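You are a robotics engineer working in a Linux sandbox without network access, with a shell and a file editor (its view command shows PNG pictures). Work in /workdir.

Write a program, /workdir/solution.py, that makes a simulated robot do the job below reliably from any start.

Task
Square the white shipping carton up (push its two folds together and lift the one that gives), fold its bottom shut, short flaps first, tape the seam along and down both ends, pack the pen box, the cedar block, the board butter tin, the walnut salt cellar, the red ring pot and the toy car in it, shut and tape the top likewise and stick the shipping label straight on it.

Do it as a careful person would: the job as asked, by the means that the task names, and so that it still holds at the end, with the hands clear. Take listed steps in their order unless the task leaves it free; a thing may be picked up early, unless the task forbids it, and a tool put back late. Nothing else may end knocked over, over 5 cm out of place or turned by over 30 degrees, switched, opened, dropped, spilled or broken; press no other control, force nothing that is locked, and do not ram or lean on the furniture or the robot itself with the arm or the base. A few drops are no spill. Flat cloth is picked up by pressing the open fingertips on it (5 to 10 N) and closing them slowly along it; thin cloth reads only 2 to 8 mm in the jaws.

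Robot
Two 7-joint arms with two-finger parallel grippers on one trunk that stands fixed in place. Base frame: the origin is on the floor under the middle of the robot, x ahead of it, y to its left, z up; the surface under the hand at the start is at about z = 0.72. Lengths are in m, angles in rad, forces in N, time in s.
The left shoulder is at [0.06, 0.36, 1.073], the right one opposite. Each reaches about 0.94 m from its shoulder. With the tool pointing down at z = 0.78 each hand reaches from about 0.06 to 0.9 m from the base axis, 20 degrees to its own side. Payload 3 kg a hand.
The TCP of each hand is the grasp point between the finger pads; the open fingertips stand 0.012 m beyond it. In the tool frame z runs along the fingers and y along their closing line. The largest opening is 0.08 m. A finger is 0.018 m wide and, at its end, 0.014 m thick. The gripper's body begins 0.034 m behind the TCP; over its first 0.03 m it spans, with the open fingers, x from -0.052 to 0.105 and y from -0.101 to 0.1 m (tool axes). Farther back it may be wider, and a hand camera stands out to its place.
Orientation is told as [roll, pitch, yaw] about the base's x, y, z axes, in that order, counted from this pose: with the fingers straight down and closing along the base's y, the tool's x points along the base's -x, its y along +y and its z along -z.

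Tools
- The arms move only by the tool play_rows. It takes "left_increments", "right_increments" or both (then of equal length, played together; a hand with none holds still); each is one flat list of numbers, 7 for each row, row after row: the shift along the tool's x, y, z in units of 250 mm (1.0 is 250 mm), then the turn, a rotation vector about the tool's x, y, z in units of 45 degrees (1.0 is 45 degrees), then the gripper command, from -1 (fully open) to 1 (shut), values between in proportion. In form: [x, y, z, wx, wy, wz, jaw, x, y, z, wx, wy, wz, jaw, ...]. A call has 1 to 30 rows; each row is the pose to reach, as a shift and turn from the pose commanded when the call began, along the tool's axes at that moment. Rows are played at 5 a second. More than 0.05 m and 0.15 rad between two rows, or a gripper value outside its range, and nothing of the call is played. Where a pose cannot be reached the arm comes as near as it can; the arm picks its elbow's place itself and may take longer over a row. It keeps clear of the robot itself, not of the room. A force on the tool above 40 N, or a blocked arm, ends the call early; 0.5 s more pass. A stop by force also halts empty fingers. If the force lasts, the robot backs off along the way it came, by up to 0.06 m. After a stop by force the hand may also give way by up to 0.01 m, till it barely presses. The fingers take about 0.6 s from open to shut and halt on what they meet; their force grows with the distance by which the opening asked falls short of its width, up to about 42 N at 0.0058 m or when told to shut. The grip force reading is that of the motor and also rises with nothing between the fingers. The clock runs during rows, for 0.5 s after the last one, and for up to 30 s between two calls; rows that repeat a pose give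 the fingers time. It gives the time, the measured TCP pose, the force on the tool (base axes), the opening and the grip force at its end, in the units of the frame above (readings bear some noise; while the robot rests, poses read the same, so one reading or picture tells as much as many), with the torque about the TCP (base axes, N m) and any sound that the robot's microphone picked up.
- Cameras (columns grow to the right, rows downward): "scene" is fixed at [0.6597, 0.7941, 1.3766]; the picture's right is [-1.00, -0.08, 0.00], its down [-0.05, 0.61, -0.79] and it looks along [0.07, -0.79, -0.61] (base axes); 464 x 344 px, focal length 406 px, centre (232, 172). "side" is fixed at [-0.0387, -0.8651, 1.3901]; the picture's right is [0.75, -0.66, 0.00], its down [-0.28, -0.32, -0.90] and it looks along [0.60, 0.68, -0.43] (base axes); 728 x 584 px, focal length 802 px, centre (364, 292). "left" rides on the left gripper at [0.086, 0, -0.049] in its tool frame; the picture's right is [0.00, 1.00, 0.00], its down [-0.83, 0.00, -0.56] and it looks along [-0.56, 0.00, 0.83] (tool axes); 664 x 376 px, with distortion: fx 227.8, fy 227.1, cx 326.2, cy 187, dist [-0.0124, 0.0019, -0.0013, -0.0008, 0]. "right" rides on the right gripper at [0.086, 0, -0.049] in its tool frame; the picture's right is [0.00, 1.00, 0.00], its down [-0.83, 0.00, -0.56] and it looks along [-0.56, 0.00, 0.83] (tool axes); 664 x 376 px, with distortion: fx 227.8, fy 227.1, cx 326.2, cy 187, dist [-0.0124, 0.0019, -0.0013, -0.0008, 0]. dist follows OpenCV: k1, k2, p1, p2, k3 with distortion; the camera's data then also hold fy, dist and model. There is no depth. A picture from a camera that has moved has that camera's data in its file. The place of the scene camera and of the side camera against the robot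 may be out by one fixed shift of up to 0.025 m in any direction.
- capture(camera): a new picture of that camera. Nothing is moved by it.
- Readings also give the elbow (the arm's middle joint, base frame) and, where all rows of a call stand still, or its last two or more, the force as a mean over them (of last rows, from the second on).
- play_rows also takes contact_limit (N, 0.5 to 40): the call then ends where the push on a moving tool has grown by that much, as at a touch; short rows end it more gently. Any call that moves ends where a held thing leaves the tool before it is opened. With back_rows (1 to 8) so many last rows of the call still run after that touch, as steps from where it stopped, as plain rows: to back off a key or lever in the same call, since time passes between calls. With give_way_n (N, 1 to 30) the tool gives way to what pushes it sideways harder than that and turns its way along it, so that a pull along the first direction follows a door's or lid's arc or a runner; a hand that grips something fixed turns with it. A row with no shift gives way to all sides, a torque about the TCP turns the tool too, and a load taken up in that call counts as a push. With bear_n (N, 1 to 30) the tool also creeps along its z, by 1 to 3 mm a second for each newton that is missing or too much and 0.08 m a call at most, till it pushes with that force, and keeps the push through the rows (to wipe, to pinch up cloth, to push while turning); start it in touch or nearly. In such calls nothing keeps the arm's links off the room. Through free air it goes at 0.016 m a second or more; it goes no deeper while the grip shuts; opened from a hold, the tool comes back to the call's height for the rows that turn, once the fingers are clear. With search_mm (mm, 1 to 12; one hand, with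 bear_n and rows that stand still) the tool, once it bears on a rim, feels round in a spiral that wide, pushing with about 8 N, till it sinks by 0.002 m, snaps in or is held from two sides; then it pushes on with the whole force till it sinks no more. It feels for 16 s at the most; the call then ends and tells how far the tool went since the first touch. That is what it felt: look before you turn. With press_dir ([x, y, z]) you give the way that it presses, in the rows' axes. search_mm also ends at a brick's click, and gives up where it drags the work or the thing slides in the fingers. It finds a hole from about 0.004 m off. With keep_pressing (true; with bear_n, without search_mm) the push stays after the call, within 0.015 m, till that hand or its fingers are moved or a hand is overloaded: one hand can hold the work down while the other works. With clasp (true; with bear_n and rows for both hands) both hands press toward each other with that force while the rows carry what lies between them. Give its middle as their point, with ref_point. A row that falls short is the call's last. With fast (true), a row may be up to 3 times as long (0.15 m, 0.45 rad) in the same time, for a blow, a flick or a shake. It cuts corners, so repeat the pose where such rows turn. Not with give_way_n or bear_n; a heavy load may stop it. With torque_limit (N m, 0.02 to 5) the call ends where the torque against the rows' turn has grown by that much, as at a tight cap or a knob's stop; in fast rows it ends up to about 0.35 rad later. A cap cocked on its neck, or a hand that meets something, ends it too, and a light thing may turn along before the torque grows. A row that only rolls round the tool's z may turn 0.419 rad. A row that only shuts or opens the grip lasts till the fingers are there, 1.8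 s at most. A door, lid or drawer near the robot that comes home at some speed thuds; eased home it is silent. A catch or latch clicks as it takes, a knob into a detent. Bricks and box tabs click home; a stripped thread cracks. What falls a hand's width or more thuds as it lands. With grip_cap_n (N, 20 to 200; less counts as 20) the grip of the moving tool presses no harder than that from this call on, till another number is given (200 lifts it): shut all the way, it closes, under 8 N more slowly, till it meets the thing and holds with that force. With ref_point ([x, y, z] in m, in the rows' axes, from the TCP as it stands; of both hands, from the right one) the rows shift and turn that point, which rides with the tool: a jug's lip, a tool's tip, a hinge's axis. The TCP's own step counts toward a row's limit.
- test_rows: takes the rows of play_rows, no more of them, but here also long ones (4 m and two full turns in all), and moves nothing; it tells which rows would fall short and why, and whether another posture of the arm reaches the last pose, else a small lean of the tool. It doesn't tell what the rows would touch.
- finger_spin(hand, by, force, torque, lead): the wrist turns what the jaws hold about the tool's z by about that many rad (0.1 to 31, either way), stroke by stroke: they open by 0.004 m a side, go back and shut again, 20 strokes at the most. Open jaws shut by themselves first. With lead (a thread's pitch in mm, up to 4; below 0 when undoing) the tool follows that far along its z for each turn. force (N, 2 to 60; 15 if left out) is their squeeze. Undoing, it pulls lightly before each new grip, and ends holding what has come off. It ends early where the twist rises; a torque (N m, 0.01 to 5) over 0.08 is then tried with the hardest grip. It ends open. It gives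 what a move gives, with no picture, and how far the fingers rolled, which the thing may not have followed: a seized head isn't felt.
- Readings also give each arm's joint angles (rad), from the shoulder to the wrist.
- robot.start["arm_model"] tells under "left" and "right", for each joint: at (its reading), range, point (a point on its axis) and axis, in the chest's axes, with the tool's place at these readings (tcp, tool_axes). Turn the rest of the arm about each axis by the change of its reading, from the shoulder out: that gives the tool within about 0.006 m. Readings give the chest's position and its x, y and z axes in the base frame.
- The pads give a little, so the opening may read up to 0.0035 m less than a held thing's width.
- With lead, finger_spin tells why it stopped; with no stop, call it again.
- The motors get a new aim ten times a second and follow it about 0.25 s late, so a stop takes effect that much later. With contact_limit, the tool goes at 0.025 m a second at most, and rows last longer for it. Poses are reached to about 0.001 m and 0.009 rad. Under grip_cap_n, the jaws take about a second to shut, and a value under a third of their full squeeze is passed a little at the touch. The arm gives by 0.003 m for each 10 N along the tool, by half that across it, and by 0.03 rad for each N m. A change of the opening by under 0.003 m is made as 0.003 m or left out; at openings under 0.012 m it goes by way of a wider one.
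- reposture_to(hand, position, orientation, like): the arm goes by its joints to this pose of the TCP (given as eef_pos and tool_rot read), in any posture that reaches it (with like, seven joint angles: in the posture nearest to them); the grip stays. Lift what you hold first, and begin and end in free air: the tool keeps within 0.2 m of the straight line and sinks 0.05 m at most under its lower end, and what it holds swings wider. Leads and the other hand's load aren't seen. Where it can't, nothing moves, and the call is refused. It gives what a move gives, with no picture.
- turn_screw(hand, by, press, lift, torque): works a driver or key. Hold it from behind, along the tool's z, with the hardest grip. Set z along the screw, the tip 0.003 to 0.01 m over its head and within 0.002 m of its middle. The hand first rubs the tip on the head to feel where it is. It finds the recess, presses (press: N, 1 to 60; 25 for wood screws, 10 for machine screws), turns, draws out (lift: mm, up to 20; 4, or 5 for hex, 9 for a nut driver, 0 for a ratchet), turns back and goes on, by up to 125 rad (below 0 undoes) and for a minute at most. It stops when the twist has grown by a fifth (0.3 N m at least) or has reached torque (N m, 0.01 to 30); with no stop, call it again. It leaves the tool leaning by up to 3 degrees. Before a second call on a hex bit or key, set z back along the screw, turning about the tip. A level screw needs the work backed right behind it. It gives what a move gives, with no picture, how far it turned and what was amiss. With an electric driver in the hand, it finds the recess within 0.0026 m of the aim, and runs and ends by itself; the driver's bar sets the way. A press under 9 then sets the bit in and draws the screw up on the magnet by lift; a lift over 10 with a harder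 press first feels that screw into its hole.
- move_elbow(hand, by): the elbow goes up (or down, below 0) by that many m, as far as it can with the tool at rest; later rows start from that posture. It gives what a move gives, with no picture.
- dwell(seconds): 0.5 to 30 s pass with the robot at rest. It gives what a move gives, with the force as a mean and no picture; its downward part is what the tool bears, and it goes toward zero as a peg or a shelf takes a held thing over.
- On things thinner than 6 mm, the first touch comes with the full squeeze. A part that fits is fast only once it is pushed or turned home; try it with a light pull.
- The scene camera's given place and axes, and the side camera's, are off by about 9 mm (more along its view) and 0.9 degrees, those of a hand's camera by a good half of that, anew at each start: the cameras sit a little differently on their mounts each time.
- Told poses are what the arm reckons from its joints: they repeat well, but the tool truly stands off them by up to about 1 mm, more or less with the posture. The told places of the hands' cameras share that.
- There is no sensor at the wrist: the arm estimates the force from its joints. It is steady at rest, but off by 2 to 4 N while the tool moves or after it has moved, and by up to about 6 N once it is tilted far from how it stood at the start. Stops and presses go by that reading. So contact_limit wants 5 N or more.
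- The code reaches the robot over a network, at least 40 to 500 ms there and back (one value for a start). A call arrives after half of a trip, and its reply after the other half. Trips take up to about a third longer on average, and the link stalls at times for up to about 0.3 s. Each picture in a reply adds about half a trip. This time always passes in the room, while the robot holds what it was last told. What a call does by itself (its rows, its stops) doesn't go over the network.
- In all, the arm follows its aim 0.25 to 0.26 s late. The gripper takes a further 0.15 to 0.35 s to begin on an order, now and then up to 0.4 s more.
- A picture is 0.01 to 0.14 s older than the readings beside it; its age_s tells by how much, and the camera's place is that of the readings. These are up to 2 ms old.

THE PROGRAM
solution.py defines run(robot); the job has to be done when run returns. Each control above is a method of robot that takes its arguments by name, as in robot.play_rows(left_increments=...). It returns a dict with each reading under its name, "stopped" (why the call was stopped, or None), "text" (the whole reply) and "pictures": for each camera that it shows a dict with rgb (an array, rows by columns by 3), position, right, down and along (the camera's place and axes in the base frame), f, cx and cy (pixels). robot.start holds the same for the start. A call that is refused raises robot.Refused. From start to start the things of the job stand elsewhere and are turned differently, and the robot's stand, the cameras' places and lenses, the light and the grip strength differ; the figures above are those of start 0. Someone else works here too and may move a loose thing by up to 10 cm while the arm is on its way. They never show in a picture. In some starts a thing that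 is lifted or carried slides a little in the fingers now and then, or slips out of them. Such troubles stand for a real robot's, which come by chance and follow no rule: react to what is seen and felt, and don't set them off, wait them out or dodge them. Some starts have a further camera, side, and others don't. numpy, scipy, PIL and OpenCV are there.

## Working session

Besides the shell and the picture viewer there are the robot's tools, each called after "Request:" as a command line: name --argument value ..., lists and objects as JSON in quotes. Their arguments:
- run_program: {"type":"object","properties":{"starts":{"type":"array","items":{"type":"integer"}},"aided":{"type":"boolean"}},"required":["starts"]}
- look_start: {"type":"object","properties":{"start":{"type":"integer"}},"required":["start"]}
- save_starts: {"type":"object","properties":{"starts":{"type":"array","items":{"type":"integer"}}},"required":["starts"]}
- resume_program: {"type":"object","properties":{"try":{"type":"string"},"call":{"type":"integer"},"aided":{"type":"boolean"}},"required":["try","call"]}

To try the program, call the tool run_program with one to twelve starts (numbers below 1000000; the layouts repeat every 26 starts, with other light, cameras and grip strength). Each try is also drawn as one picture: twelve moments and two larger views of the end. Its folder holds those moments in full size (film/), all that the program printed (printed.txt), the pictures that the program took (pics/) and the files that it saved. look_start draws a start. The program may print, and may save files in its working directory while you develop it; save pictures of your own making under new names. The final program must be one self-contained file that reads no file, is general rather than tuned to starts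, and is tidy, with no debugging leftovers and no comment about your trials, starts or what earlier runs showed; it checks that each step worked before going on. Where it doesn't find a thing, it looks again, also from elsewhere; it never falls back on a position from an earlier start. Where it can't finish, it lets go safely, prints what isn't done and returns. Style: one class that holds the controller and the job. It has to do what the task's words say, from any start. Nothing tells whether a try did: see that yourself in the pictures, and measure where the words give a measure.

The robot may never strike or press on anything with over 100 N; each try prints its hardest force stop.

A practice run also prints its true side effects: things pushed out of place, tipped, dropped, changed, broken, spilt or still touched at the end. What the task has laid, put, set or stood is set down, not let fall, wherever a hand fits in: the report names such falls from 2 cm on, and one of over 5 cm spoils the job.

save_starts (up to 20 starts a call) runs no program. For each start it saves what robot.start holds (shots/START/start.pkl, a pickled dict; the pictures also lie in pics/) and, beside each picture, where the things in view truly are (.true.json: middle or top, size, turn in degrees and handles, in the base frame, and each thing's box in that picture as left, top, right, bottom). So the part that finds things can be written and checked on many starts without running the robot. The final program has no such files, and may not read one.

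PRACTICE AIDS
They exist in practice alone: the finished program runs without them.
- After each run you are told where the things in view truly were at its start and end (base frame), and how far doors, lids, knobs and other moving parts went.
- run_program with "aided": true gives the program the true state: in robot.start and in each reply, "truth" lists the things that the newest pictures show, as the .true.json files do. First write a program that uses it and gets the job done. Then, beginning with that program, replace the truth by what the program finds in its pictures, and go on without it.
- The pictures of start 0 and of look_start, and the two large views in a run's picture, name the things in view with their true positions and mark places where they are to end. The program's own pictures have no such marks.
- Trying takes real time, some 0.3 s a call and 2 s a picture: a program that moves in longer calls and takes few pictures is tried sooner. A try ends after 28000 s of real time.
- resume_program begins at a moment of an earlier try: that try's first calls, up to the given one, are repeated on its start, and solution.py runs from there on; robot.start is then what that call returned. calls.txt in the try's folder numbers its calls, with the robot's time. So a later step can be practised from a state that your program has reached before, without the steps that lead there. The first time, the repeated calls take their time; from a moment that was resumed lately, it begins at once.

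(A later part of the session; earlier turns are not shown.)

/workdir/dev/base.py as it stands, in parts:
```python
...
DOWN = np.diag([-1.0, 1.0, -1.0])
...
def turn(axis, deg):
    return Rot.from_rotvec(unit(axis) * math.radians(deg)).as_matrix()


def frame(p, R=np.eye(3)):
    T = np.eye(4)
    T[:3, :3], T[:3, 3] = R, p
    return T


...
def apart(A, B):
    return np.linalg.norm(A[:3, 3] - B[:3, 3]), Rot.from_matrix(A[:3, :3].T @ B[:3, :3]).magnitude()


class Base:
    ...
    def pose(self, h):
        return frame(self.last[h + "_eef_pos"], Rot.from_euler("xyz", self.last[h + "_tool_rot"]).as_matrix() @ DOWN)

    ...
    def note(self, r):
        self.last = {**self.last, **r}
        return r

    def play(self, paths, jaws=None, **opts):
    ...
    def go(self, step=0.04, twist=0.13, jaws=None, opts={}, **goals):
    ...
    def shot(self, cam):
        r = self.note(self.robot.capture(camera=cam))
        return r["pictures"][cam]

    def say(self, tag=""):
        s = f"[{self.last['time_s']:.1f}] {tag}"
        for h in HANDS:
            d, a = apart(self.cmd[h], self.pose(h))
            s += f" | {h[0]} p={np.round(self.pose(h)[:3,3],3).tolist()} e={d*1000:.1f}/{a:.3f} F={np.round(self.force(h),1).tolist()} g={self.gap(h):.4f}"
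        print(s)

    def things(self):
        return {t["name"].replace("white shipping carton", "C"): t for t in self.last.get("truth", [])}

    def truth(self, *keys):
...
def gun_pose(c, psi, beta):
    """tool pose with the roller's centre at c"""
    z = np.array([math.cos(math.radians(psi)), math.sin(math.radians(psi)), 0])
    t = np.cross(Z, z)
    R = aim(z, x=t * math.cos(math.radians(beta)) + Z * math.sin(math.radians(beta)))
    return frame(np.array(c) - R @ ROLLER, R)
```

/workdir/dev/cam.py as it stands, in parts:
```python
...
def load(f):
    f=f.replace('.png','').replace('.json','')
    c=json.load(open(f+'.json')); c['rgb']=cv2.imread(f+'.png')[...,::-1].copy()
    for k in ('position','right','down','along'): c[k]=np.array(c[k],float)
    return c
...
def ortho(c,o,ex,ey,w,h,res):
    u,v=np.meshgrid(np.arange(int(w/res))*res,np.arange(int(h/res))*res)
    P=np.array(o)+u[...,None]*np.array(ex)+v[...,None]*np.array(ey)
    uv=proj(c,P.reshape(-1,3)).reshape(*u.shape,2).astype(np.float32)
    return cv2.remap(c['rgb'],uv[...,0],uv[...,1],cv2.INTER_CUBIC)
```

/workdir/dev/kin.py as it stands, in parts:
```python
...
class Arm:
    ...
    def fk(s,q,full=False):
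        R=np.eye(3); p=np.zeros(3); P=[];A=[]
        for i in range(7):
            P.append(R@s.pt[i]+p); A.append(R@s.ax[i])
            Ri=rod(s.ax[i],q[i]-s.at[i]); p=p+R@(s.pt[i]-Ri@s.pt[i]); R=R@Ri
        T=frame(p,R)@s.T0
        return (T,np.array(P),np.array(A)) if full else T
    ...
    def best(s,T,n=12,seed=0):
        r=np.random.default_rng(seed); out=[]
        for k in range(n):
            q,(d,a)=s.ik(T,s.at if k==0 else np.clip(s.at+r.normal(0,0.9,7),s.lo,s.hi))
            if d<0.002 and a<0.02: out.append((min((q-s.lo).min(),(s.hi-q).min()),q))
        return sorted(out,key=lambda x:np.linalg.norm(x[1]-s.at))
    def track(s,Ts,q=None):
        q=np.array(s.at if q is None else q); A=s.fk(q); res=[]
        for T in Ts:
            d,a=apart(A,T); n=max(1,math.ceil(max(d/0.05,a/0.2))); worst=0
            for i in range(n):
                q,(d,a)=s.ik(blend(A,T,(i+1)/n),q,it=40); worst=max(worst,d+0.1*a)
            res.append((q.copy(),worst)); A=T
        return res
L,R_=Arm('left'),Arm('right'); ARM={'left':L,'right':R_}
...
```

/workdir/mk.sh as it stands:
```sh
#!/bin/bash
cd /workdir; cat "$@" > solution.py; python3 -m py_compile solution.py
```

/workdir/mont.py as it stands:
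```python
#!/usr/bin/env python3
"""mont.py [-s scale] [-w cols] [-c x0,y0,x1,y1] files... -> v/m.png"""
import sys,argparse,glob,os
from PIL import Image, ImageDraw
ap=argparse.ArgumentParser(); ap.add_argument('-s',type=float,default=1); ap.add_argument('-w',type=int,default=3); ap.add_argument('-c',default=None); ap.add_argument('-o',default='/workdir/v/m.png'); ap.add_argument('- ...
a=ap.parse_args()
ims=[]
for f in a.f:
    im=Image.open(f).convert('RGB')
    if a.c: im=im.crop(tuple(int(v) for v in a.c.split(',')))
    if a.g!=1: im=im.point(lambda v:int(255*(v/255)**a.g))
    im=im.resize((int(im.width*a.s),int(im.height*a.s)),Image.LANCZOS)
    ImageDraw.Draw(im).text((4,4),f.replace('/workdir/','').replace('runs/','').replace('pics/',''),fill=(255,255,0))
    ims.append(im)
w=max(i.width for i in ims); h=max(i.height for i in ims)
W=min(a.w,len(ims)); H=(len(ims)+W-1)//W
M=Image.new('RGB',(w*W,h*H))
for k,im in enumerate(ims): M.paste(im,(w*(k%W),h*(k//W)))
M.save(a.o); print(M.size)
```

Request:
run_program --starts '[9]' --aided true

```text
start 9: the program ran to its end; ended at 27 s after 18 calls; force stops 0; side effects: wj carton left is still touched; wj carton left bottom is still touched; wj gun is still touched; picture: runs/011_start9/film.png
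truly, at the start (base frame, m): white shipping carton middle [0.74, -0.035, 0.722], turned -90.0 degrees; pen box middle [0.887, 0.225, 0.747], turned -89.0 degrees; white shipping carton inside top [0.695, -0.035, 0.808], turned -90.0 degrees; cedar block middle [0.72, 0.181, 0.746], turned -93.0 degrees; board butter tin middle [0.805, 0.273, 0.748], turned -90.0 degrees; walnut salt cellar middle [0.805, 0.179, 0.753], turned -90.0 degrees; red ring pot middle [0.72, 0.275, 0.752], turned -90.0 degrees; toy car middle [0.645, 0.225, 0.752], turned -86.0 degrees; shipping label middle [0.924, -0.32, 0.795], turned -90.0 degrees; white shipping carton back bottom flap middle [0.646, -0.205, 0.732], turned to 0.0 degrees (shut 90.0, open 0.0); white shipping carton right bottom flap middle [0.65, -0.24, 0.725], turned to -0.0 degrees (shut 90.0, open 0.0); white shipping carton back wall middle [0.74, -0.205, 0.732], turned to 178.0 degrees (shut 90.0, open 0.0); white shipping carton right wall middle [0.74, -0.24, 0.725], turned to 2.0 degrees (shut 90.0, open 0.0); white shipping carton front bottom flap middle [0.646, -0.035, 0.722], turned to 0.0 degrees (shut 90.0, open 0.0); order board middle [0.765, 0.225, 0.727], turned -90.0 degrees; white shipping carton left bottom flap middle [0.65, 0.0, 0.729], turned to 0.0 degrees (shut 90.0, open 0.0)
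truly, at the end (base frame, m): white shipping carton middle [0.741, -0.035, 0.722], turned -90.0 degrees; pen box middle [0.887, 0.225, 0.747], turned -89.0 degrees; white shipping carton inside top [0.696, -0.035, 0.808], turned -90.0 degrees; cedar block middle [0.72, 0.181, 0.746], turned -93.0 degrees; board butter tin middle [0.805, 0.273, 0.748], turned -90.0 degrees; walnut salt cellar middle [0.805, 0.179, 0.753], turned -90.0 degrees; red ring pot middle [0.72, 0.275, 0.752], turned -90.0 degrees; toy car middle [0.645, 0.225, 0.752], turned -86.0 degrees; shipping label middle [0.924, -0.32, 0.795], turned -90.0 degrees; white shipping carton left wall middle [0.741, 0.0, 0.729], turned to 2.0 degrees (shut 90.0, open 0.0); white shipping carton left bottom flap middle [0.651, 0.0, 0.728], turned to 0.3 degrees (shut 90.0, open 0.0); red tape gun middle [0.751, -0.197, 0.876], turned -20.0 degrees; white shipping carton front bottom flap middle [0.647, -0.035, 0.722], turned to -0.0 degrees (shut 90.0, open 0.0); white shipping carton left top flap middle [0.83, 0.0, 0.729], turned to 0.0 degrees (shut 90.0, open 0.0); white shipping carton front top flap middle [0.834, -0.035, 0.722], turned to 0.0 degrees (shut 90.0, open 0.0); white shipping carton back wall middle [0.74, -0.205, 0.732], turned to 178.0 degrees (shut 90.0, open 0.0)
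truly, parts that move: white shipping carton back bottom flap turns from 90 (shut) to 0 (open) degrees: 0 at the start, 0 to 0 on the way, 0 at the end; white shipping carton right bottom flap turns from 90 (shut) to 0 (open) degrees: -0 at the start, -0 to -0 on the way, -0 at the end; white shipping carton back wall turns from 90 (shut) to 0 (open) degrees: 178 at the start, 178 to 178 on the way, 178 at the end; white shipping carton right wall turns from 90 (shut) to 0 (open) degrees: 2 at the start, 2 to 2 on the way, 2 at the end; white shipping carton front bottom flap turns from 90 (shut) to 0 (open) degrees: 0 at the start, 0 to 0 on the way, -0 at the end; white shipping carton left bottom flap turns from 90 (shut) to 0 (open) degrees: 0 at the start, 0 to 0.3 on the way, 0.3 at the end; white shipping carton left wall turns from 90 (shut) to 0 (open) degrees: 2 at the start, 2 to 2 on the way, 2 at the end; white shipping carton left top flap turns from 90 (shut) to 0 (open) degrees: 0 at the start, 0 to 0 on the way, 0 at the end
[7.8]  | l p=[0.7, 0.03, 0.742] e=3.4/0.004 F=[-2.3, -0.8, 7.4] g=0.0800 | r p=[0.737, -0.466, 0.75] e=1.6/0.000 F=[-0.6, 0.8, -0.2] g=0.0800
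[21.0] above | l p=[0.701, 0.03, 0.742] e=3.5/0.004 F=[-2.0, -1.1, 8.2] g=0.0800 | r p=[0.717, -0.185, 0.908] e=1.0/0.007 F=[-2.8, 1.2, -0.6] g=0.0220
    tq [-0.63, 0.49, -0.43]
    ([0.75, -0.197, 0.897], -20.0, 90, [[0.677, -0.17, 0.952]]) ['red tape gun']
[23.3] down0 | l p=[0.701, 0.03, 0.742] e=3.5/0.004 F=[-1.2, -1.5, 7.4] g=0.0800 | r p=[0.716, -0.186, 0.893] e=0.1/0.002 F=[-2.3, 1.8, -1.6] g=0.0220
    tq [-0.46, 0.47, -0.19]
    ([0.75, -0.197, 0.883], -20.0, 90, [[0.676, -0.17, 0.936]]) ['red tape gun']
[24.5] down1 | l p=[0.701, 0.03, 0.742] e=3.5/0.004 F=[-0.7, -1.7, 6.9] g=0.0800 | r p=[0.716, -0.186, 0.89] e=1.3/0.011 F=[-2.4, 2.2, 1.9] g=0.0220
    tq [-0.43, 0.22, -0.19]
    ([0.75, -0.197, 0.88], -20.0, 90, [[0.676, -0.17, 0.933]]) ['red tape gun']
[25.8] down2 | l p=[0.701, 0.03, 0.742] e=3.5/0.004 F=[-0.3, -1.8, 6.6] g=0.0800 | r p=[0.716, -0.185, 0.888] e=3.1/0.028 F=[-3.6, 1.4, 7.1] g=0.0220
    tq [-0.79, -0.18, -0.31]
    ([0.75, -0.196, 0.879], -20.0, 90, [[0.675, -0.169, 0.93]]) ['red tape gun']
[27.0] down3 | l p=[0.701, 0.03, 0.742] e=3.6/0.004 F=[-0.4, -1.9, 6.7] g=0.0800 | r p=[0.717, -0.185, 0.884] e=3.2/0.031 F=[-3.8, 0.9, 7.6] g=0.0225
    tq [-0.9, -0.32, -0.26]
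    ([0.751, -0.197, 0.876], -20.0, 90, [[0.674, -0.169, 0.925]]) ['red tape gun']
```

```bash
cd /workdir; cat runs/011_start9/calls.txt | tr '\n' ';'; cat > dev/e1.py <<'E'
def run(robot):
    b = Base(robot)
    def st(t='',cams=('side',)):
        b.say(t); print('    tq',b.last['right_wrist_torque'])
        for c in cams: b.shot(c)
        g=b.things().get('red tape gun'); print('   ',g and (g['centre'],g['yaw'],g['tilt'],g['handles']), [n for n in b.things() if 'tape' in n])
    RL=turn(Z,-90)@DOWN
    psi=70; t=np.array([-math.sin(math.radians(psi)),math.cos(math.radians(psi)),0])
    c=np.array([0.81,-0.22,0.734+0.012])-Z*0.008
    b.cmd=dict(left=frame([0.70,0.03,0.7385],RL),right=gun_pose(c,psi,45)); b.jaw['right']=0
    for s in (0.01,0.03,0.08,0.13):
        b.go(right=gun_pose(c+t*s,psi,45), step=0.005); st('drag%g'%s)
    b.shot('scene')
    c=c+t*s
    for be in (70,90,105,120,135):
        b.go(right=gun_pose(c+Z*0.003,psi,be), step=0.01, twist=0.05); st('tilt%g'%be)
    b.go(right=gun_pose(c+Z*0.05,psi,be), step=0.005); st('lift',('side','scene'))
E
./mk.sh dev/base.py dev/e1.py
```

```text
1 4.0 s play_rows;2 6.5 s play_rows;3 7.8 s play_rows;4 9.9 s play_rows;5 11.7 s play_rows;6 13.8 s play_rows;7 19.2 s play_rows;8 21.0 s play_rows;9 21.0 s capture;10 21.1 s capture;11 23.3 s play_rows;12 23.3 s capture;13 24.5 s play_rows;14 24.6 s capture;15 25.8 s play_rows;16 25.8 s capture;17 27.0 s play_rows;18 27.1 s capture;
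```

Request:
resume_program --try "011_start9" --call 16 --aided true

```text
start 9: the program ran to its end; ended at 46 s after 22 calls; force stops 1, the hardest at 52 N; side effects: wj carton left is still touched; wj carton left bottom is still touched; wj gun is still touched; picture: runs/012_start9/film.png
truly, at the start (base frame, m): white shipping carton middle [0.74, -0.035, 0.722], turned -90.0 degrees; pen box middle [0.887, 0.225, 0.747], turned -89.0 degrees; white shipping carton inside top [0.695, -0.035, 0.808], turned -90.0 degrees; cedar block middle [0.72, 0.181, 0.746], turned -93.0 degrees; board butter tin middle [0.805, 0.273, 0.748], turned -90.0 degrees; walnut salt cellar middle [0.805, 0.179, 0.753], turned -90.0 degrees; red ring pot middle [0.72, 0.275, 0.752], turned -90.0 degrees; toy car middle [0.645, 0.225, 0.752], turned -86.0 degrees; shipping label middle [0.924, -0.32, 0.795], turned -90.0 degrees; white shipping carton back bottom flap middle [0.646, -0.205, 0.732], turned to 0.0 degrees (shut 90.0, open 0.0); white shipping carton right bottom flap middle [0.65, -0.24, 0.725], turned to -0.0 degrees (shut 90.0, open 0.0); white shipping carton back wall middle [0.74, -0.205, 0.732], turned to 178.0 degrees (shut 90.0, open 0.0); white shipping carton right wall middle [0.74, -0.24, 0.725], turned to 2.0 degrees (shut 90.0, open 0.0); white shipping carton front bottom flap middle [0.646, -0.035, 0.722], turned to 0.0 degrees (shut 90.0, open 0.0); order board middle [0.765, 0.225, 0.727], turned -90.0 degrees; white shipping carton left bottom flap middle [0.65, 0.0, 0.729], turned to 0.0 degrees (shut 90.0, open 0.0)
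truly, at the end (base frame, m): white shipping carton middle [0.741, -0.036, 0.722], turned -90.0 degrees; pen box middle [0.887, 0.225, 0.747], turned -89.0 degrees; white shipping carton inside top [0.697, -0.036, 0.808], turned -90.0 degrees; cedar block middle [0.72, 0.181, 0.746], turned -93.0 degrees; board butter tin middle [0.805, 0.273, 0.748], turned -90.0 degrees; walnut salt cellar middle [0.805, 0.179, 0.753], turned -90.0 degrees; red ring pot middle [0.72, 0.275, 0.752], turned -90.0 degrees; toy car middle [0.645, 0.225, 0.752], turned -86.0 degrees; shipping label middle [0.924, -0.32, 0.795], turned -90.0 degrees; white shipping carton left wall middle [0.741, -0.001, 0.729], turned to 2.0 degrees (shut 90.0, open 0.0); white shipping carton left bottom flap middle [0.651, 0.0, 0.728], turned to 0.3 degrees (shut 90.0, open 0.0); red tape gun middle [0.816, -0.222, 0.853], turned 160.0 degrees; white shipping carton front bottom flap middle [0.647, -0.035, 0.722], turned to -0.0 degrees (shut 90.0, open 0.0); white shipping carton left top flap middle [0.831, -0.001, 0.729], turned to 0.0 degrees (shut 90.0, open 0.0); white shipping carton front top flap middle [0.835, -0.036, 0.722], turned to 0.0 degrees (shut 90.0, open 0.0); white shipping carton back top flap middle [0.835, -0.206, 0.731], turned to 0.4 degrees (shut 90.0, open 0.0)
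truly, parts that move: white shipping carton back bottom flap turns from 90 (shut) to 0 (open) degrees: 0 at the start, 0 to 0 on the way, 0 at the end; white shipping carton right bottom flap turns from 90 (shut) to 0 (open) degrees: -0 at the start, -0 to -0 on the way, -0 at the end; white shipping carton back wall turns from 90 (shut) to 0 (open) degrees: 178 at the start, 178 to 178 on the way, 178 at the end; white shipping carton right wall turns from 90 (shut) to 0 (open) degrees: 2 at the start, 2 to 2 on the way, 2 at the end; white shipping carton front bottom flap turns from 90 (shut) to 0 (open) degrees: 0 at the start, 0 to 0 on the way, -0 at the end; white shipping carton left bottom flap turns from 90 (shut) to 0 (open) degrees: 0 at the start, 0 to 0.3 on the way, 0.3 at the end; white shipping carton left wall turns from 90 (shut) to 0 (open) degrees: 2 at the start, 2 to 2 on the way, 2 at the end; white shipping carton left top flap turns from 90 (shut) to 0 (open) degrees: 0 at the start, 0 to 0 on the way, 0 at the end
0, [[0.666, -0.166, 0.929]]) ['red tape gun']
[28.5] drag0.03 | l p=[0.701, 0.03, 0.742] e=3.2/0.004 F=[-0.5, -1.8, 6.7] g=0.0800 | r p=[0.689, -0.176, 0.887] e=2.2/0.026 F=[-1.1, 0.3, 5.5] g=0.0221
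    tq [-0.73, -0.38, -0.39]
    ([0.723, -0.187, 0.878], -20.0, 90, [[0.647, -0.16, 0.929]]) ['red tape gun']
[31.3] drag0.08 | l p=[0.701, 0.03, 0.742] e=3.2/0.004 F=[-0.5, -1.8, 6.9] g=0.0800 | r p=[0.642, -0.159, 0.887] e=2.3/0.026 F=[-2.1, 1.1, 4.7] g=0.0221
    tq [-0.73, -0.2, -0.49]
    ([0.676, -0.17, 0.878], -20.0, 90, [[0.6, -0.143, 0.929]]) ['red tape gun']
[34.0] drag0.13 | l p=[0.701, 0.03, 0.742] e=3.2/0.004 F=[-0.4, -1.9, 6.6] g=0.0800 | r p=[0.595, -0.141, 0.886] e=1.5/0.029 F=[-1.7, 1.0, 3.8] g=0.0222
    tq [-0.5, -0.6, -0.43]
    ([0.629, -0.153, 0.878], -20.0, 90, [[0.553, -0.125, 0.928]]) ['red tape gun']
[36.5] tilt70 | l p=[0.701, 0.03, 0.742] e=3.2/0.004 F=[-0.9, -1.3, 7.0] g=0.0800 | r p=[0.661, -0.166, 0.918] e=1.3/0.014 F=[-2.3, 2.2, 4.3] g=0.0225
    tq [-0.66, 0.13, -0.48]
    ([0.689, -0.175, 0.895], -20.0, 90, [[0.64, -0.157, 0.975]]) ['red tape gun']
[38.5] tilt90 | l p=[0.701, 0.03, 0.742] e=3.2/0.004 F=[-1.3, -1.3, 7.7] g=0.0800 | r p=[0.72, -0.186, 0.918] e=2.4/0.007 F=[-1.6, 2.2, 5.5] g=0.0220
    tq [-0.32, 0.65, -0.54]
    ([0.736, -0.192, 0.886], 164.0, 90, [[0.721, -0.186, 0.98]]) ['red tape gun']
[40.4] tilt105 | l p=[0.701, 0.03, 0.742] e=3.2/0.004 F=[-0.9, -1.4, 7.2] g=0.0800 | r p=[0.761, -0.203, 0.902] e=1.1/0.014 F=[-0.7, 0.3, 5.7] g=0.0220
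    tq [-0.49, 0.83, -0.19]
    ([0.769, -0.204, 0.867], 160.0, 90, [[0.778, -0.208, 0.961]]) ['red tape gun']
[42.2] tilt120 | l p=[0.701, 0.03, 0.742] e=3.2/0.004 F=[-1.1, -1.5, 7.1] g=0.0800 | r p=[0.797, -0.215, 0.876] e=0.6/0.005 F=[-2.7, 0.8, 0.5] g=0.0222
    tq [-0.21, 0.47, -0.33]
    ([0.796, -0.214, 0.84], 160.0, 90, [[0.828, -0.225, 0.929]]) ['red tape gun']
STOP stopped in row 6 (right hand): the force on the tool passed its limit at 52 N (the reading
[44.3] tilt135 | l p=[0.701, 0.029, 0.742] e=3.5/0.004 F=[-1.3, -0.5, 4.6] g=0.0800 | r p=[0.816, -0.216, 0.861] e=0.0/0.000 F=[-6.8, 2.9, 3.2] g=0.0220
    tq [-0.58, 0.04, -0.47]
    ([0.81, -0.214, 0.826], 161.0, 88, [[0.854, -0.228, 0.91]]) ['red tape gun']
[46.2] lift | l p=[0.701, 0.029, 0.742] e=3.5/0.003 F=[-1.7, -0.7, 4.5] g=0.0800 | r p=[0.825, -0.227, 0.887] e=1.5/0.012 F=[-1.9, 1.2, -3.0] g=0.0220
    tq [-0.56, 0.25, -0.49]
    ([0.816, -0.222, 0.853], 160.0, 90, [[0.867, -0.241, 0.931]]) ['red tape gun']
```

```bash
cd /workdir/runs/012_start9/pics; ls *.png | tr '\n' ' '; ../../../mont.py -s 1.5 -w 3 -g 0.8 -c 250,220,680,500 $(ls 0*_side.png | tail -n 10 | sed -n '2,10p'); ../../../mont.py -s 2.5 -w 2 -g 0.8 -c 130,20,380,220 -o /workdir/v/a.png $(ls 0*_scene.png | tail -n 2)
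```

```text
021_side.png 023_side.png 025_side.png 028_side.png 030_side.png 031_scene.png 033_side.png 035_side.png 038_side.png 040_side.png 042_side.png 045_side.png 046_scene.png (1935, 1260)
(1250, 500)
```

View /workdir/v/m.png

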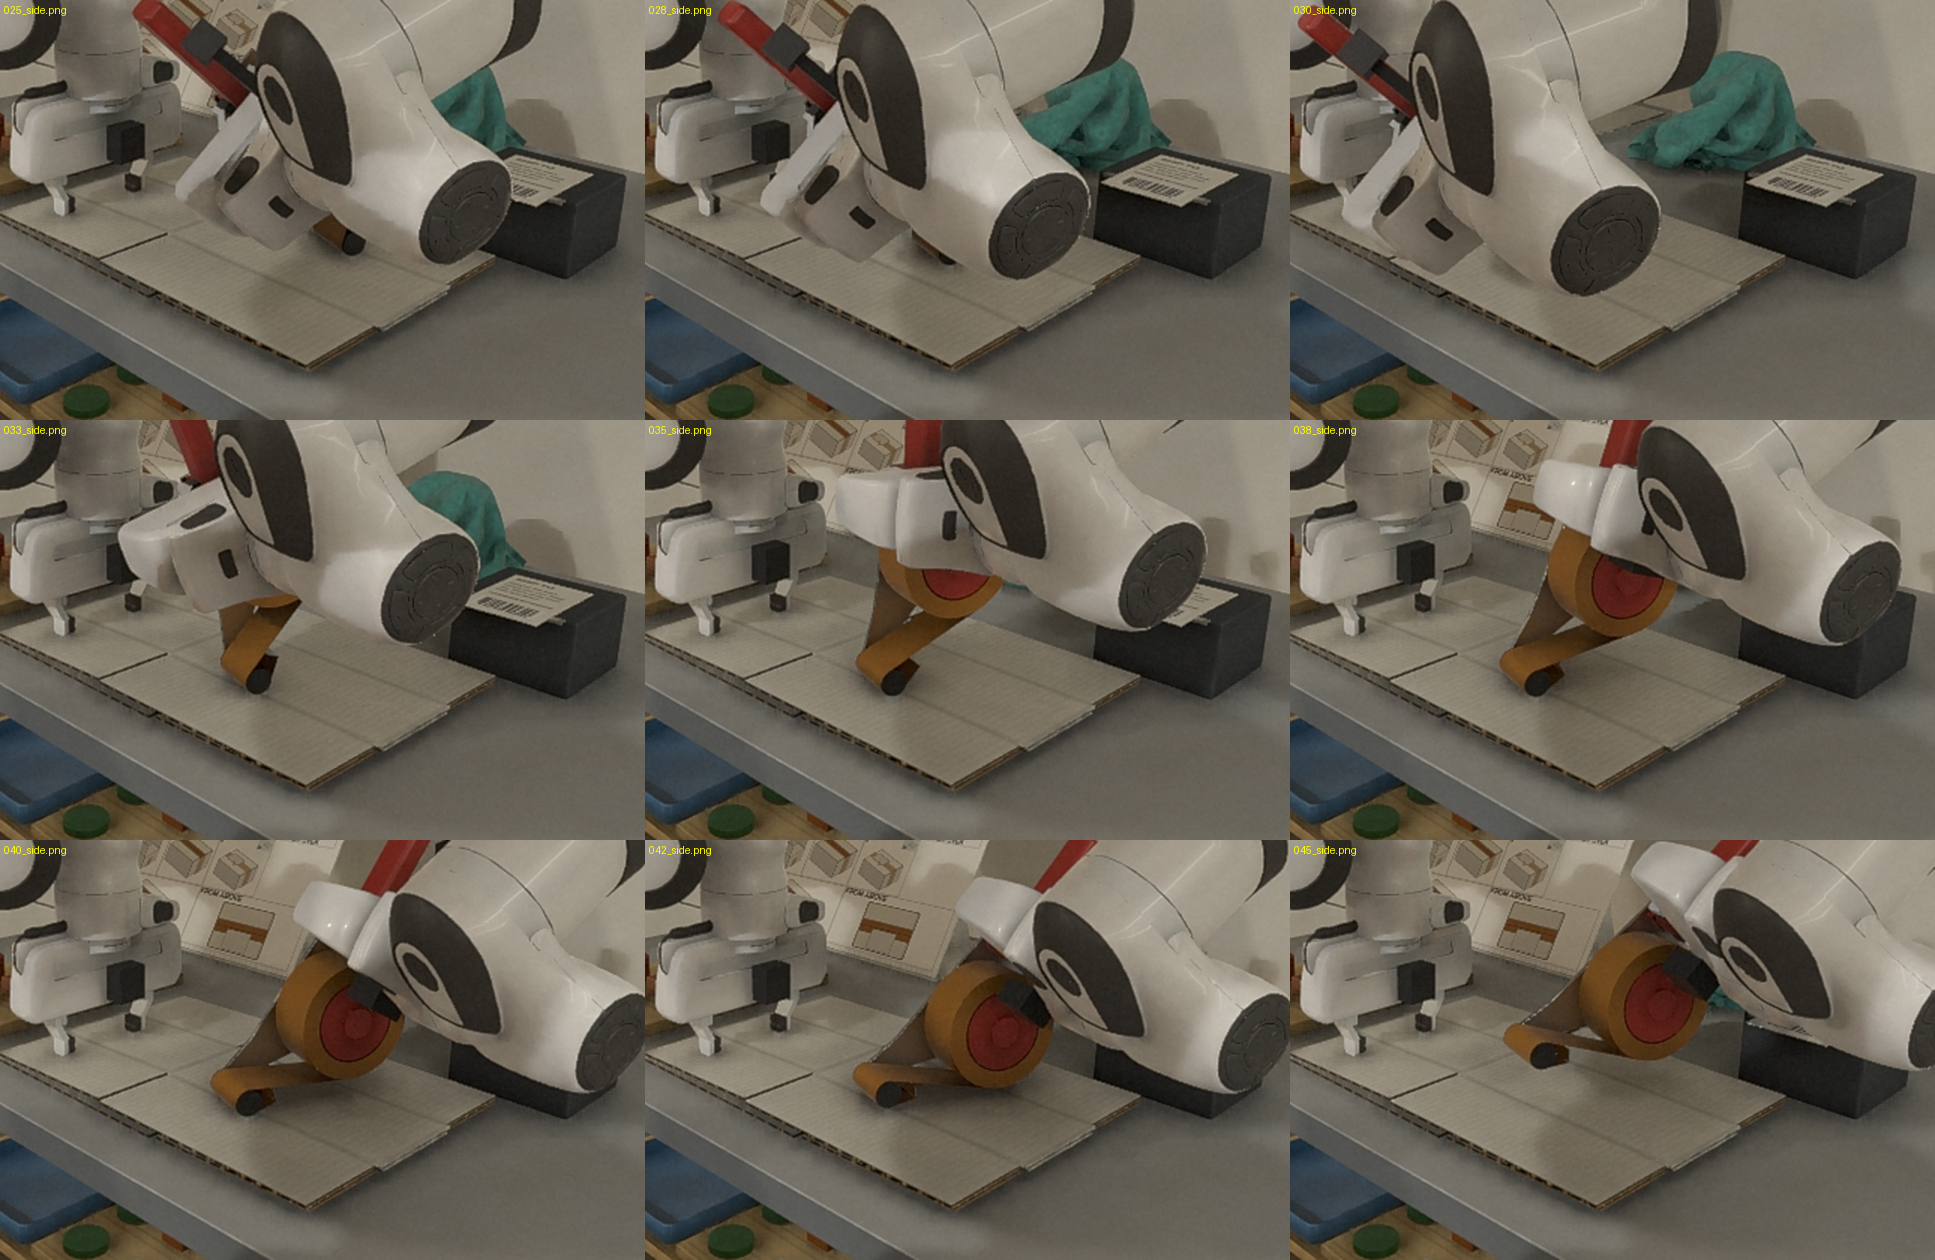

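View /workdir/v/a.png

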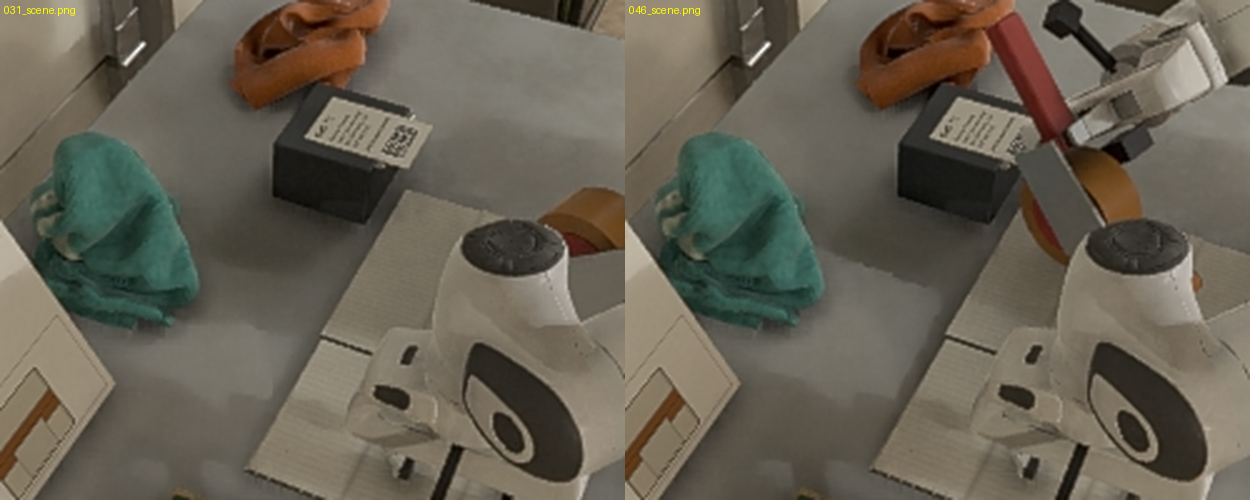

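```bash
cd /workdir/dev; python3 - <<'E'
from kin import *
from cam import *
np.set_printoptions(precision=2,suppress=True,linewidth=150)
# table edge
for s in [0,3,6,9,10,14,20]:
    c=load(f'../shots/{s}/pics/000_right')
    o=ortho(c,[0.45,-0.62,0.72],[0,1,0],[1,0,0],0.1,0.2,0.001).astype(float).mean(1)
    g=np.abs(np.diff(o.sum(1))); print(s,'edge x',0.45+np.argmax(g)*0.001)
for h,A in ARM.items():
  for y in [0.05,-0.08,-0.2]:
    for tilt in [60,75,90]:
      for roll in [0,90,-90]:
        R=turn(Y,-tilt)@DOWN@turn(Z,roll)
        T=frame([0.55,y,0.735],R)
        (q,w),=A.track([T])
        if roll==0 or tilt==90: print(h,y,tilt,roll,round(w*1000),q, round(min((q-A.lo).min(),(A.hi-q).min()),2))
E
```

```text
0 edge x 0.47200000000000003
3 edge x 0.539
6 edge x 0.548
9 edge x 0.555
10 edge x 0.507
14 edge x 0.547
20 edge x 0.552
left 0.05 60 0 8 [-0.55  1.45  1.04  2.26 -2.83  1.47  2.05] 0.03
left 0.05 75 0 72 [-0.42  1.37  0.93  2.28 -2.83  1.64  2.05] 0.03
left 0.05 90 0 120 [-0.24  1.31  0.78  2.26 -2.83  1.85  2.05] 0.03
left 0.05 90 90 0 [ 0.68  0.92  0.12  2.15 -2.39  1.58  1.45] 0.47
left 0.05 90 -90 197 [ 1.81  1.7  -0.79  1.78  1.65 -0.55  1.95] 0.03
left -0.08 60 0 9 [-0.2   1.54  1.11  1.96 -2.74  1.53  2.05] 0.03
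left -0.08 75 0 39 [-0.11  1.52  1.01  1.96 -2.83  1.69  2.05] 0.03
left -0.08 90 0 79 [ 0.04  1.46  0.87  1.92 -2.83  1.85  2.05] 0.03
left -0.08 90 90 0 [ 0.9   1.04  0.08  1.82 -2.2   1.45  1.3 ] 0.67
left -0.08 90 -90 132 [ 1.65  1.7  -0.89  1.14  2.11 -0.55  1.22] 0.03
left -0.2 60 0 26 [ 0.19  1.53  1.09  1.55 -2.55  1.45  2.05] 0.03
left -0.2 75 0 14 [ 0.21  1.63  1.08  1.54 -2.83  1.63  2.05] 0.03
left -0.2 90 0 46 [ 0.35  1.58  0.92  1.47 -2.83  1.75  2.05] 0.03
left -0.2 90 90 0 [ 1.07  1.23  0.01  1.38 -2.02  1.33  1.09] 0.5
left -0.2 90 -90 156 [ 1.37  1.7  -0.53  0.63  1.76 -0.55  0.93] 0.03
right 0.05 60 0 12 [-0.29  1.53  1.1   2.04 -2.77  1.53  2.05] 0.03
right 0.05 75 0 46 [-0.19  1.49  0.99  2.04 -2.83  1.69  2.05] 0.03
right 0.05 90 0 87 [-0.03  1.43  0.85  2.01 -2.83  1.86  2.05] 0.03
right 0.05 90 90 160 [ 1.7   1.7  -0.87  1.32  2.02 -0.55  1.38] 0.03
right 0.05 90 -90 0 [ 0.89  1.    0.05  1.9  -2.21  1.46  1.35] 0.65
right -0.08 60 0 15 [-0.62  1.41  1.02  2.32 -2.83  1.43  2.05] 0.03
right -0.08 75 0 81 [-0.49  1.33  0.9   2.34 -2.83  1.61  2.05] 0.03
right -0.08 90 0 131 [-0.31  1.27  0.75  2.32 -2.83  1.83  2.05] 0.03
right -0.08 90 90 210 [ 2.15  1.7  -0.94  1.89  2.18 -0.28  1.77] 0.03
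right -0.08 90 -90 0 [ 0.67  0.91  0.09  2.21 -2.42  1.59  1.5 ] 0.45
right -0.2 60 0 46 [-0.91  1.25  0.95  2.46 -2.83  1.24  2.05] 0.03
right -0.2 75 0 124 [-0.79  1.18  0.83  2.51 -2.83  1.45  2.05] 0.03
right -0.2 90 0 183 [-0.56  1.09  0.66  2.53 -2.83  1.71  2.05] 0.03
right -0.2 90 90 80 [-0.88  1.49  0.74  2.4   2.58  1.66 -2.55] 0.24
right -0.2 90 -90 0 [ 0.5   0.87  0.02  2.4  -2.63  1.69  1.62] 0.24
```

```bash
cd /workdir/dev; python3 - <<'E'
from kin import *
np.set_printoptions(precision=2,suppress=True,linewidth=150)
R=turn(Y,-78)@DOWN@turn(Z,180)
print(R)
for m,q in L.best(frame([0.55,-0.1,0.735],R),n=16): print(round(m,2),q, L.fk(q,True)[1][[3,5]].round(2).tolist())
E
cd ..; tail -3 runs/010_start9/calls.txt
cat >> dev/base.py <<'E'


def rpy(R):
    return [float(v) for v in Rot.from_matrix(R @ DOWN.T).as_euler("xyz")]


def repose(b, h, T, like=None):
    kw = dict(like=[float(v) for v in like]) if like is not None else {}
    r = b.note(b.robot.reposture_to(hand=h, position=[float(v) for v in T[:3, 3]], orientation=rpy(T[:3, :3]), **kw))
    b.cmd[h] = b.pose(h) if r["stopped"] else T
    print("repose", h, r["stopped"], b.last[h + "_joint angles"], np.round(apart(T, b.pose(h)), 4))
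E
```

```text
[[ 0.21  0.    0.98]
 [ 0.   -1.    0.  ]
 [ 0.98  0.   -0.21]]
0.61 [ 0.66  1.    0.32  1.81 -2.25  1.33 -0.44] [[0.29, 0.15, 1.18], [0.36, -0.06, 0.86]]
0.49 [ 0.49  1.06  0.5   1.83 -2.37  1.44 -0.52] [[0.32, 0.18, 1.16], [0.36, -0.06, 0.85]]
0.03 [-1.19 -1.69  1.96  1.82 -0.87  0.15 -0.46] [[0.02, 0.04, 1.0], [0.36, -0.06, 0.86]]
0.37 [ 0.34  1.14  0.65  1.85 -2.49  1.53 -0.61] [[0.34, 0.21, 1.14], [0.36, -0.05, 0.85]]
0.37 [ 0.34  1.15  0.65  1.85 -2.49  1.53 -0.61] [[0.34, 0.21, 1.14], [0.36, -0.05, 0.85]]
46 41.1 s capture
47 46.7 s dwell
48 46.8 s capture
```

```bash
cd /workdir; cat > dev/e1.py <<'E'
def run(robot):
    b = Base(robot)
    RL=turn(Z,-90)@DOWN; RR=turn(Z,90)@DOWN
    def st(t=''):
        b.say(t); b.shot('side'); b.truth()
    R=turn(Y,-78)@DOWN@turn(Z,180)
    b.go(left=frame([0.68,0.10,0.95],RL), jaws=dict(left=0))
    repose(b,'left',frame([0.45,-0.08,0.86],R),[0.66,1.,0.32,1.81,-2.25,1.33,-0.44])
    b.go(left=frame([0.51,-0.115,0.739],R), step=0.02); b.shot('left')
    b.go(left=frame([0.552,-0.115,0.738],R), step=0.005); st('in')
    b.go(left=frame([0.552,-0.115,0.731],R), step=0.002); st('press')
    b.go(left=frame([0.552,-0.15,0.731],R), right=frame([0.68,-0.41,0.80],RR), step=0.01); st('drag')
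E
./mk.sh dev/base.py dev/e1.py
```

```text
(no output)
```

Request:
resume_program --try "010_start9" --call 48 --aided true

```text
start 9: the program ran to its end; ended at 61 s after 10 calls; force stops 0; side effects: wj carton right bottom is still touched; wj carton front bottom is still touched; picture: runs/013_start9/film.png
truly, at the start (base frame, m): white shipping carton middle [0.74, -0.035, 0.722], turned -90.0 degrees; pen box middle [0.887, 0.225, 0.747], turned -89.0 degrees; white shipping carton inside top [0.695, -0.035, 0.808], turned -90.0 degrees; cedar block middle [0.72, 0.181, 0.746], turned -93.0 degrees; board butter tin middle [0.805, 0.273, 0.748], turned -90.0 degrees; walnut salt cellar middle [0.805, 0.179, 0.753], turned -90.0 degrees; red ring pot middle [0.72, 0.275, 0.752], turned -90.0 degrees; toy car middle [0.645, 0.225, 0.752], turned -86.0 degrees; shipping label middle [0.924, -0.32, 0.795], turned -90.0 degrees; white shipping carton back bottom flap middle [0.646, -0.205, 0.732], turned to 0.0 degrees (shut 90.0, open 0.0); white shipping carton right bottom flap middle [0.65, -0.24, 0.725], turned to -0.0 degrees (shut 90.0, open 0.0); white shipping carton back wall middle [0.74, -0.205, 0.732], turned to 178.0 degrees (shut 90.0, open 0.0); white shipping carton right wall middle [0.74, -0.24, 0.725], turned to 2.0 degrees (shut 90.0, open 0.0); white shipping carton front bottom flap middle [0.646, -0.035, 0.722], turned to 0.0 degrees (shut 90.0, open 0.0); order board middle [0.765, 0.225, 0.727], turned -90.0 degrees; white shipping carton left bottom flap middle [0.65, 0.0, 0.729], turned to 0.0 degrees (shut 90.0, open 0.0)
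truly, at the end (base frame, m): white shipping carton middle [0.683, -0.041, 0.722], turned -90.0 degrees; pen box middle [0.887, 0.225, 0.747], turned -89.0 degrees; white shipping carton inside top [0.638, -0.041, 0.809], turned -90.0 degrees; cedar block middle [0.72, 0.181, 0.746], turned -93.0 degrees; board butter tin middle [0.805, 0.273, 0.748], turned -90.0 degrees; walnut salt cellar middle [0.805, 0.179, 0.753], turned -90.0 degrees; red ring pot middle [0.72, 0.275, 0.752], turned -90.0 degrees; toy car middle [0.645, 0.225, 0.752], turned -86.0 degrees; shipping label middle [0.924, -0.32, 0.795], turned -90.0 degrees; white shipping carton back bottom flap middle [0.589, -0.208, 0.754], turned to 0.0 degrees (shut 90.0, open 0.0); white shipping carton right bottom flap middle [0.592, -0.245, 0.736], turned to -0.1 degrees (shut 90.0, open 0.0); white shipping carton front bottom flap middle [0.589, -0.04, 0.722], turned to -0.0 degrees (shut 90.0, open 0.0); red tape gun middle [0.77, -0.45, 0.749], turned 0.0 degrees; white shipping carton back wall middle [0.683, -0.208, 0.754], turned to 170.4 degrees (shut 90.0, open 0.0); white shipping carton left bottom flap middle [0.593, -0.004, 0.74], turned to -0.0 degrees (shut 90.0, open 0.0); white shipping carton right wall middle [0.682, -0.245, 0.736], turned to 9.6 degrees (shut 90.0, open 0.0)
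truly, parts that move: white shipping carton back bottom flap turns from 90 (shut) to 0 (open) degrees: 0 at the start, 0 to 0 on the way, 0 at the end; white shipping carton right bottom flap turns from 90 (shut) to 0 (open) degrees: -0 at the start, -0.1 to -0 on the way, -0.1 at the end; white shipping carton back wall turns from 90 (shut) to 0 (open) degrees: 178 at the start, 120.4 to 178 on the way, 170.4 at the end; white shipping carton right wall turns from 90 (shut) to 0 (open) degrees: 2 at the start, 2 to 59.6 on the way, 9.6 at the end; white shipping carton front bottom flap turns from 90 (shut) to 0 (open) degrees: 0 at the start, 0 to 0 on the way, -0 at the end; white shipping carton left bottom flap turns from 90 (shut) to 0 (open) degrees: 0 at the start, 0 to 0 on the way, -0 at the end; white shipping carton left wall turns from 90 (shut) to 0 (open) degrees: 8.4 at the start, 8.4 to 59.6 on the way, 9.6 at the end; white shipping carton left top flap turns from 90 (shut) to 0 (open) degrees: 0 at the start, 0 to 0 on the way, -0 at the end
repose left None [0.665, 0.574, 0.45, 2.234, -2.049, 1.384, -0.454] [0.0007 0.0029]
[56.4] in | l p=[0.552, -0.114, 0.738] e=0.5/0.004 F=[-1.5, -5.7, 3.6] g=0.0000 | r p=[0.68, -0.337, 0.875] e=0.2/0.000 F=[-0.8, -0.1, -1.8] g=0.0501
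   T: C [0.683, -0.041, 0.722] yaw -90.0 tilt 0; baW=170; bbf=0; fbf=0; in [0.638, -0.041, 0.808]; lbf=-0; leW=10; rbf=-0; riW=10
[57.8] press | l p=[0.553, -0.116, 0.734] e=3.7/0.005 F=[0.2, -4.7, 12.3] g=0.0000 | r p=[0.68, -0.337, 0.875] e=0.3/0.000 F=[-0.8, -0.1, -1.7] g=0.0501
   T: C [0.683, -0.041, 0.722] yaw -90.0 tilt 0; baW=170; bbf=0; fbf=-0; in [0.638, -0.041, 0.809]; lbf=-0; leW=10; rbf=-0; riW=10
[60.7] drag | l p=[0.553, -0.15, 0.735] e=3.9/0.006 F=[0.5, -2.3, 11.1] g=0.0000 | r p=[0.681, -0.41, 0.801] e=0.9/0.003 F=[-0.2, 1.3, 0.0] g=0.0501
   T: C [0.683, -0.041, 0.722] yaw -90.0 tilt 0; baW=170; bbf=0; fbf=-0; in [0.638, -0.041, 0.809]; lbf=-0; rbf=-0; riW=10
```

```bash
cd /workdir; tail -1 runs/013_start9/calls.txt; cat > dev/e1.py <<'E'
def run(robot):
    b = Base(robot)
    RL=turn(Z,-90)@DOWN; RR=turn(Z,90)@DOWN
    def st(t=''):
        b.say(t); b.shot('side'); b.truth()
    R=turn(Y,-78)@DOWN@turn(Z,180)
    b.cmd['left']=frame([0.552,-0.15,0.731],R); b.jaw['left']=0
    b.go(left=[frame([0.552,-0.15,0.737],R),frame([0.552,-0.07,0.736],R),frame([0.552,-0.07,0.7295],R)], right=[frame([0.68,-0.38,0.80],RR),frame([0.68,-0.36,0.752],RR)], step=0.01)
    def P(a,out=0): 
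        t=math.radians(a); return frame([0.68,-0.161-0.17*math.cos(t)-0.009-0.0035*min(1,math.sin(t)*1.2)+0.002-out,0.7235+0.17*math.sin(t)+0.001-0.004*(a>90)],RR)
    b.go(right=P(9.6),step=0.005)
    a0=9.6
    for a in [45,90,12,120,30,145,60]:
        b.play(dict(right=[P(t) for t in np.linspace(a0,a,int(abs(a-a0)/3))[1:]])); a0=a; st(a)
E
./mk.sh dev/base.py dev/e1.py
```

```text
58 60.7 s capture
```

Request:
resume_program --try "013_start9" --call 58 --aided true

```text
start 9: the program ran to its end; ended at 107 s after 18 calls; force stops 1, the hardest at 47 N; side effects: wj carton front bottom is still touched; picture: runs/014_start9/film.png
truly, at the start (base frame, m): white shipping carton middle [0.74, -0.035, 0.722], turned -90.0 degrees; pen box middle [0.887, 0.225, 0.747], turned -89.0 degrees; white shipping carton inside top [0.695, -0.035, 0.808], turned -90.0 degrees; cedar block middle [0.72, 0.181, 0.746], turned -93.0 degrees; board butter tin middle [0.805, 0.273, 0.748], turned -90.0 degrees; walnut salt cellar middle [0.805, 0.179, 0.753], turned -90.0 degrees; red ring pot middle [0.72, 0.275, 0.752], turned -90.0 degrees; toy car middle [0.645, 0.225, 0.752], turned -86.0 degrees; shipping label middle [0.924, -0.32, 0.795], turned -90.0 degrees; white shipping carton back bottom flap middle [0.646, -0.205, 0.732], turned to 0.0 degrees (shut 90.0, open 0.0); white shipping carton right bottom flap middle [0.65, -0.24, 0.725], turned to -0.0 degrees (shut 90.0, open 0.0); white shipping carton back wall middle [0.74, -0.205, 0.732], turned to 178.0 degrees (shut 90.0, open 0.0); white shipping carton right wall middle [0.74, -0.24, 0.725], turned to 2.0 degrees (shut 90.0, open 0.0); white shipping carton front bottom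 flap middle [0.646, -0.035, 0.722], turned to 0.0 degrees (shut 90.0, open 0.0); order board middle [0.765, 0.225, 0.727], turned -90.0 degrees; white shipping carton left bottom flap middle [0.65, 0.0, 0.729], turned to 0.0 degrees (shut 90.0, open 0.0)
truly, at the end (base frame, m): white shipping carton middle [0.687, -0.021, 0.722], turned -88.0 degrees; pen box middle [0.887, 0.225, 0.747], turned -89.0 degrees; white shipping carton inside top [0.642, -0.023, 0.808], turned -88.0 degrees; cedar block middle [0.72, 0.181, 0.746], turned -93.0 degrees; board butter tin middle [0.805, 0.273, 0.748], turned -90.0 degrees; walnut salt cellar middle [0.805, 0.18, 0.753], turned -90.0 degrees; red ring pot middle [0.72, 0.275, 0.752], turned -90.0 degrees; toy car middle [0.645, 0.225, 0.752], turned -86.0 degrees; shipping label middle [0.924, -0.32, 0.795], turned -90.0 degrees; white shipping carton front bottom flap middle [0.593, -0.025, 0.722], turned to -0.0 degrees (shut 90.0, open 0.0); white shipping carton right wall middle [0.692, -0.157, 0.807], turned to 80.5 degrees (shut 90.0, open 0.0); white shipping carton right bottom flap middle [0.603, -0.16, 0.807], turned to -0.1 degrees (shut 90.0, open 0.0); white shipping carton right top flap middle [0.782, -0.153, 0.807], turned to -0.1 degrees (shut 90.0, open 0.0); white shipping carton back bottom flap middle [0.594, -0.053, 0.893], turned to 0.0 degrees (shut 90.0, open 0.0); white shipping carton left bottom flap middle [0.593, 0.083, 0.808], turned to -0.0 degrees (shut 90.0, open 0.0); white shipping carton back wall middle [0.688, -0.049, 0.893], turned to 99.5 degrees (shut 90.0, open 0.0)
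truly, parts that move: white shipping carton back bottom flap turns from 90 (shut) to 0 (open) degrees: 0 at the start, 0 to 0 on the way, 0 at the end; white shipping carton right bottom flap turns from 90 (shut) to 0 (open) degrees: -0 at the start, -0.1 to -0 on the way, -0.1 at the end; white shipping carton back wall turns from 90 (shut) to 0 (open) degrees: 178 at the start, 45 to 178 on the way, 99.5 at the end; white shipping carton right wall turns from 90 (shut) to 0 (open) degrees: 2 at the start, 2 to 135 on the way, 80.5 at the end; white shipping carton front bottom flap turns from 90 (shut) to 0 (open) degrees: 0 at the start, 0 to 0.1 on the way, -0 at the end; white shipping carton left bottom flap turns from 90 (shut) to 0 (open) degrees: 0 at the start, 0 to 0 on the way, -0 at the end; white shipping carton left wall turns from 90 (shut) to 0 (open) degrees: 9.6 at the start, 9.6 to 9.6 on the way, 9.6 at the end; white shipping carton left top flap turns from 90 (shut) to 0 (open) degrees: -0 at the start, -0 to -0 on the way, -0 at the end
[68.0] 45 | l p=[0.553, -0.071, 0.734] e=5.2/0.008 F=[0.5, -4.3, 12.2] g=0.0000 | r p=[0.679, -0.293, 0.846] e=1.9/0.001 F=[-0.3, -3.1, 0.4] g=0.0499
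   T: C [0.683, -0.04, 0.722] yaw -90.0 tilt 0; baW=136; bbf=0; fbf=0; in [0.638, -0.04, 0.809]; lbf=-0; rbf=-0; riW=44; rtf=-0
[71.5] 90 | l p=[0.553, -0.071, 0.734] e=5.2/0.008 F=[0.5, -4.3, 12.4] g=0.0000 | r p=[0.679, -0.172, 0.894] e=1.2/0.002 F=[-0.3, -1.3, -1.7] g=0.0499
   T: C [0.683, -0.04, 0.722] yaw -90.0 tilt 0; baW=90; bbf=0; btf=0; fbf=-0; in [0.638, -0.04, 0.808]; rbf=-0; riW=90; rtf=-0
[77.1] 12 | l p=[0.553, -0.071, 0.734] e=5.2/0.008 F=[0.4, -4.1, 12.4] g=0.0000 | r p=[0.679, -0.336, 0.759] e=0.9/0.002 F=[-0.1, 0.2, -2.0] g=0.0501
   T: C [0.683, -0.039, 0.722] yaw -90.0 tilt 0; baW=155; bbf=0; fbf=-0; in [0.638, -0.04, 0.809]; lbf=-0; rbf=-0; riW=25; rtf=-0
[85.5] 120 | l p=[0.553, -0.071, 0.734] e=5.2/0.008 F=[0.5, -4.3, 11.7] g=0.0000 | r p=[0.679, -0.087, 0.867] e=1.5/0.004 F=[0.1, -0.8, 0.3] g=0.0501
   T: C [0.683, -0.039, 0.722] yaw -90.0 tilt 0; baW=57; bbf=0; btf=0; fbf=-0; in [0.638, -0.04, 0.808]; rbf=-0; riW=123; rtf=-0
[91.9] 30 | l p=[0.553, -0.071, 0.734] e=5.2/0.008 F=[0.6, -4.3, 12.1] g=0.0000 | r p=[0.679, -0.317, 0.81] e=0.7/0.004 F=[-1.3, 0.0, -0.6] g=0.0501
   T: C [0.683, -0.039, 0.722] yaw -90.0 tilt 0; baW=133; bbf=0; fbf=-0; in [0.638, -0.04, 0.809]; lbf=-0; rbf=-0; riW=47; rtf=-0
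STOP stopped in row 7 (right hand): the force on the tool passed its limit at 47 N (the reading
[100.5] 145 | l p=[0.554, -0.07, 0.735] e=5.6/0.013 F=[-0.5, -4.1, 5.0] g=0.0000 | r p=[0.685, -0.042, 0.848] e=0.0/0.000 F=[-0.1, -0.1, 2.7] g=0.0499
   T: C [0.687, -0.021, 0.722] yaw -88.0 tilt 0; baW=45; bbf=0; fbf=0; ftf=0; in [0.642, -0.023, 0.809]; rbf=-0; riW=135; rtf=-0
[106.6] 60 | l p=[0.554, -0.071, 0.735] e=5.6/0.011 F=[-1.0, -4.1, 5.7] g=0.0000 | r p=[0.678, -0.257, 0.871] e=2.0/0.013 F=[-0.3, 0.7, -1.5] g=0.0501
   T: C [0.687, -0.021, 0.722] yaw -88.0 tilt 0; baW=100; bbf=0; fbf=-0; in [0.642, -0.023, 0.808]; lbf=-0; rbf=-0; riW=80; rtf=-0
```

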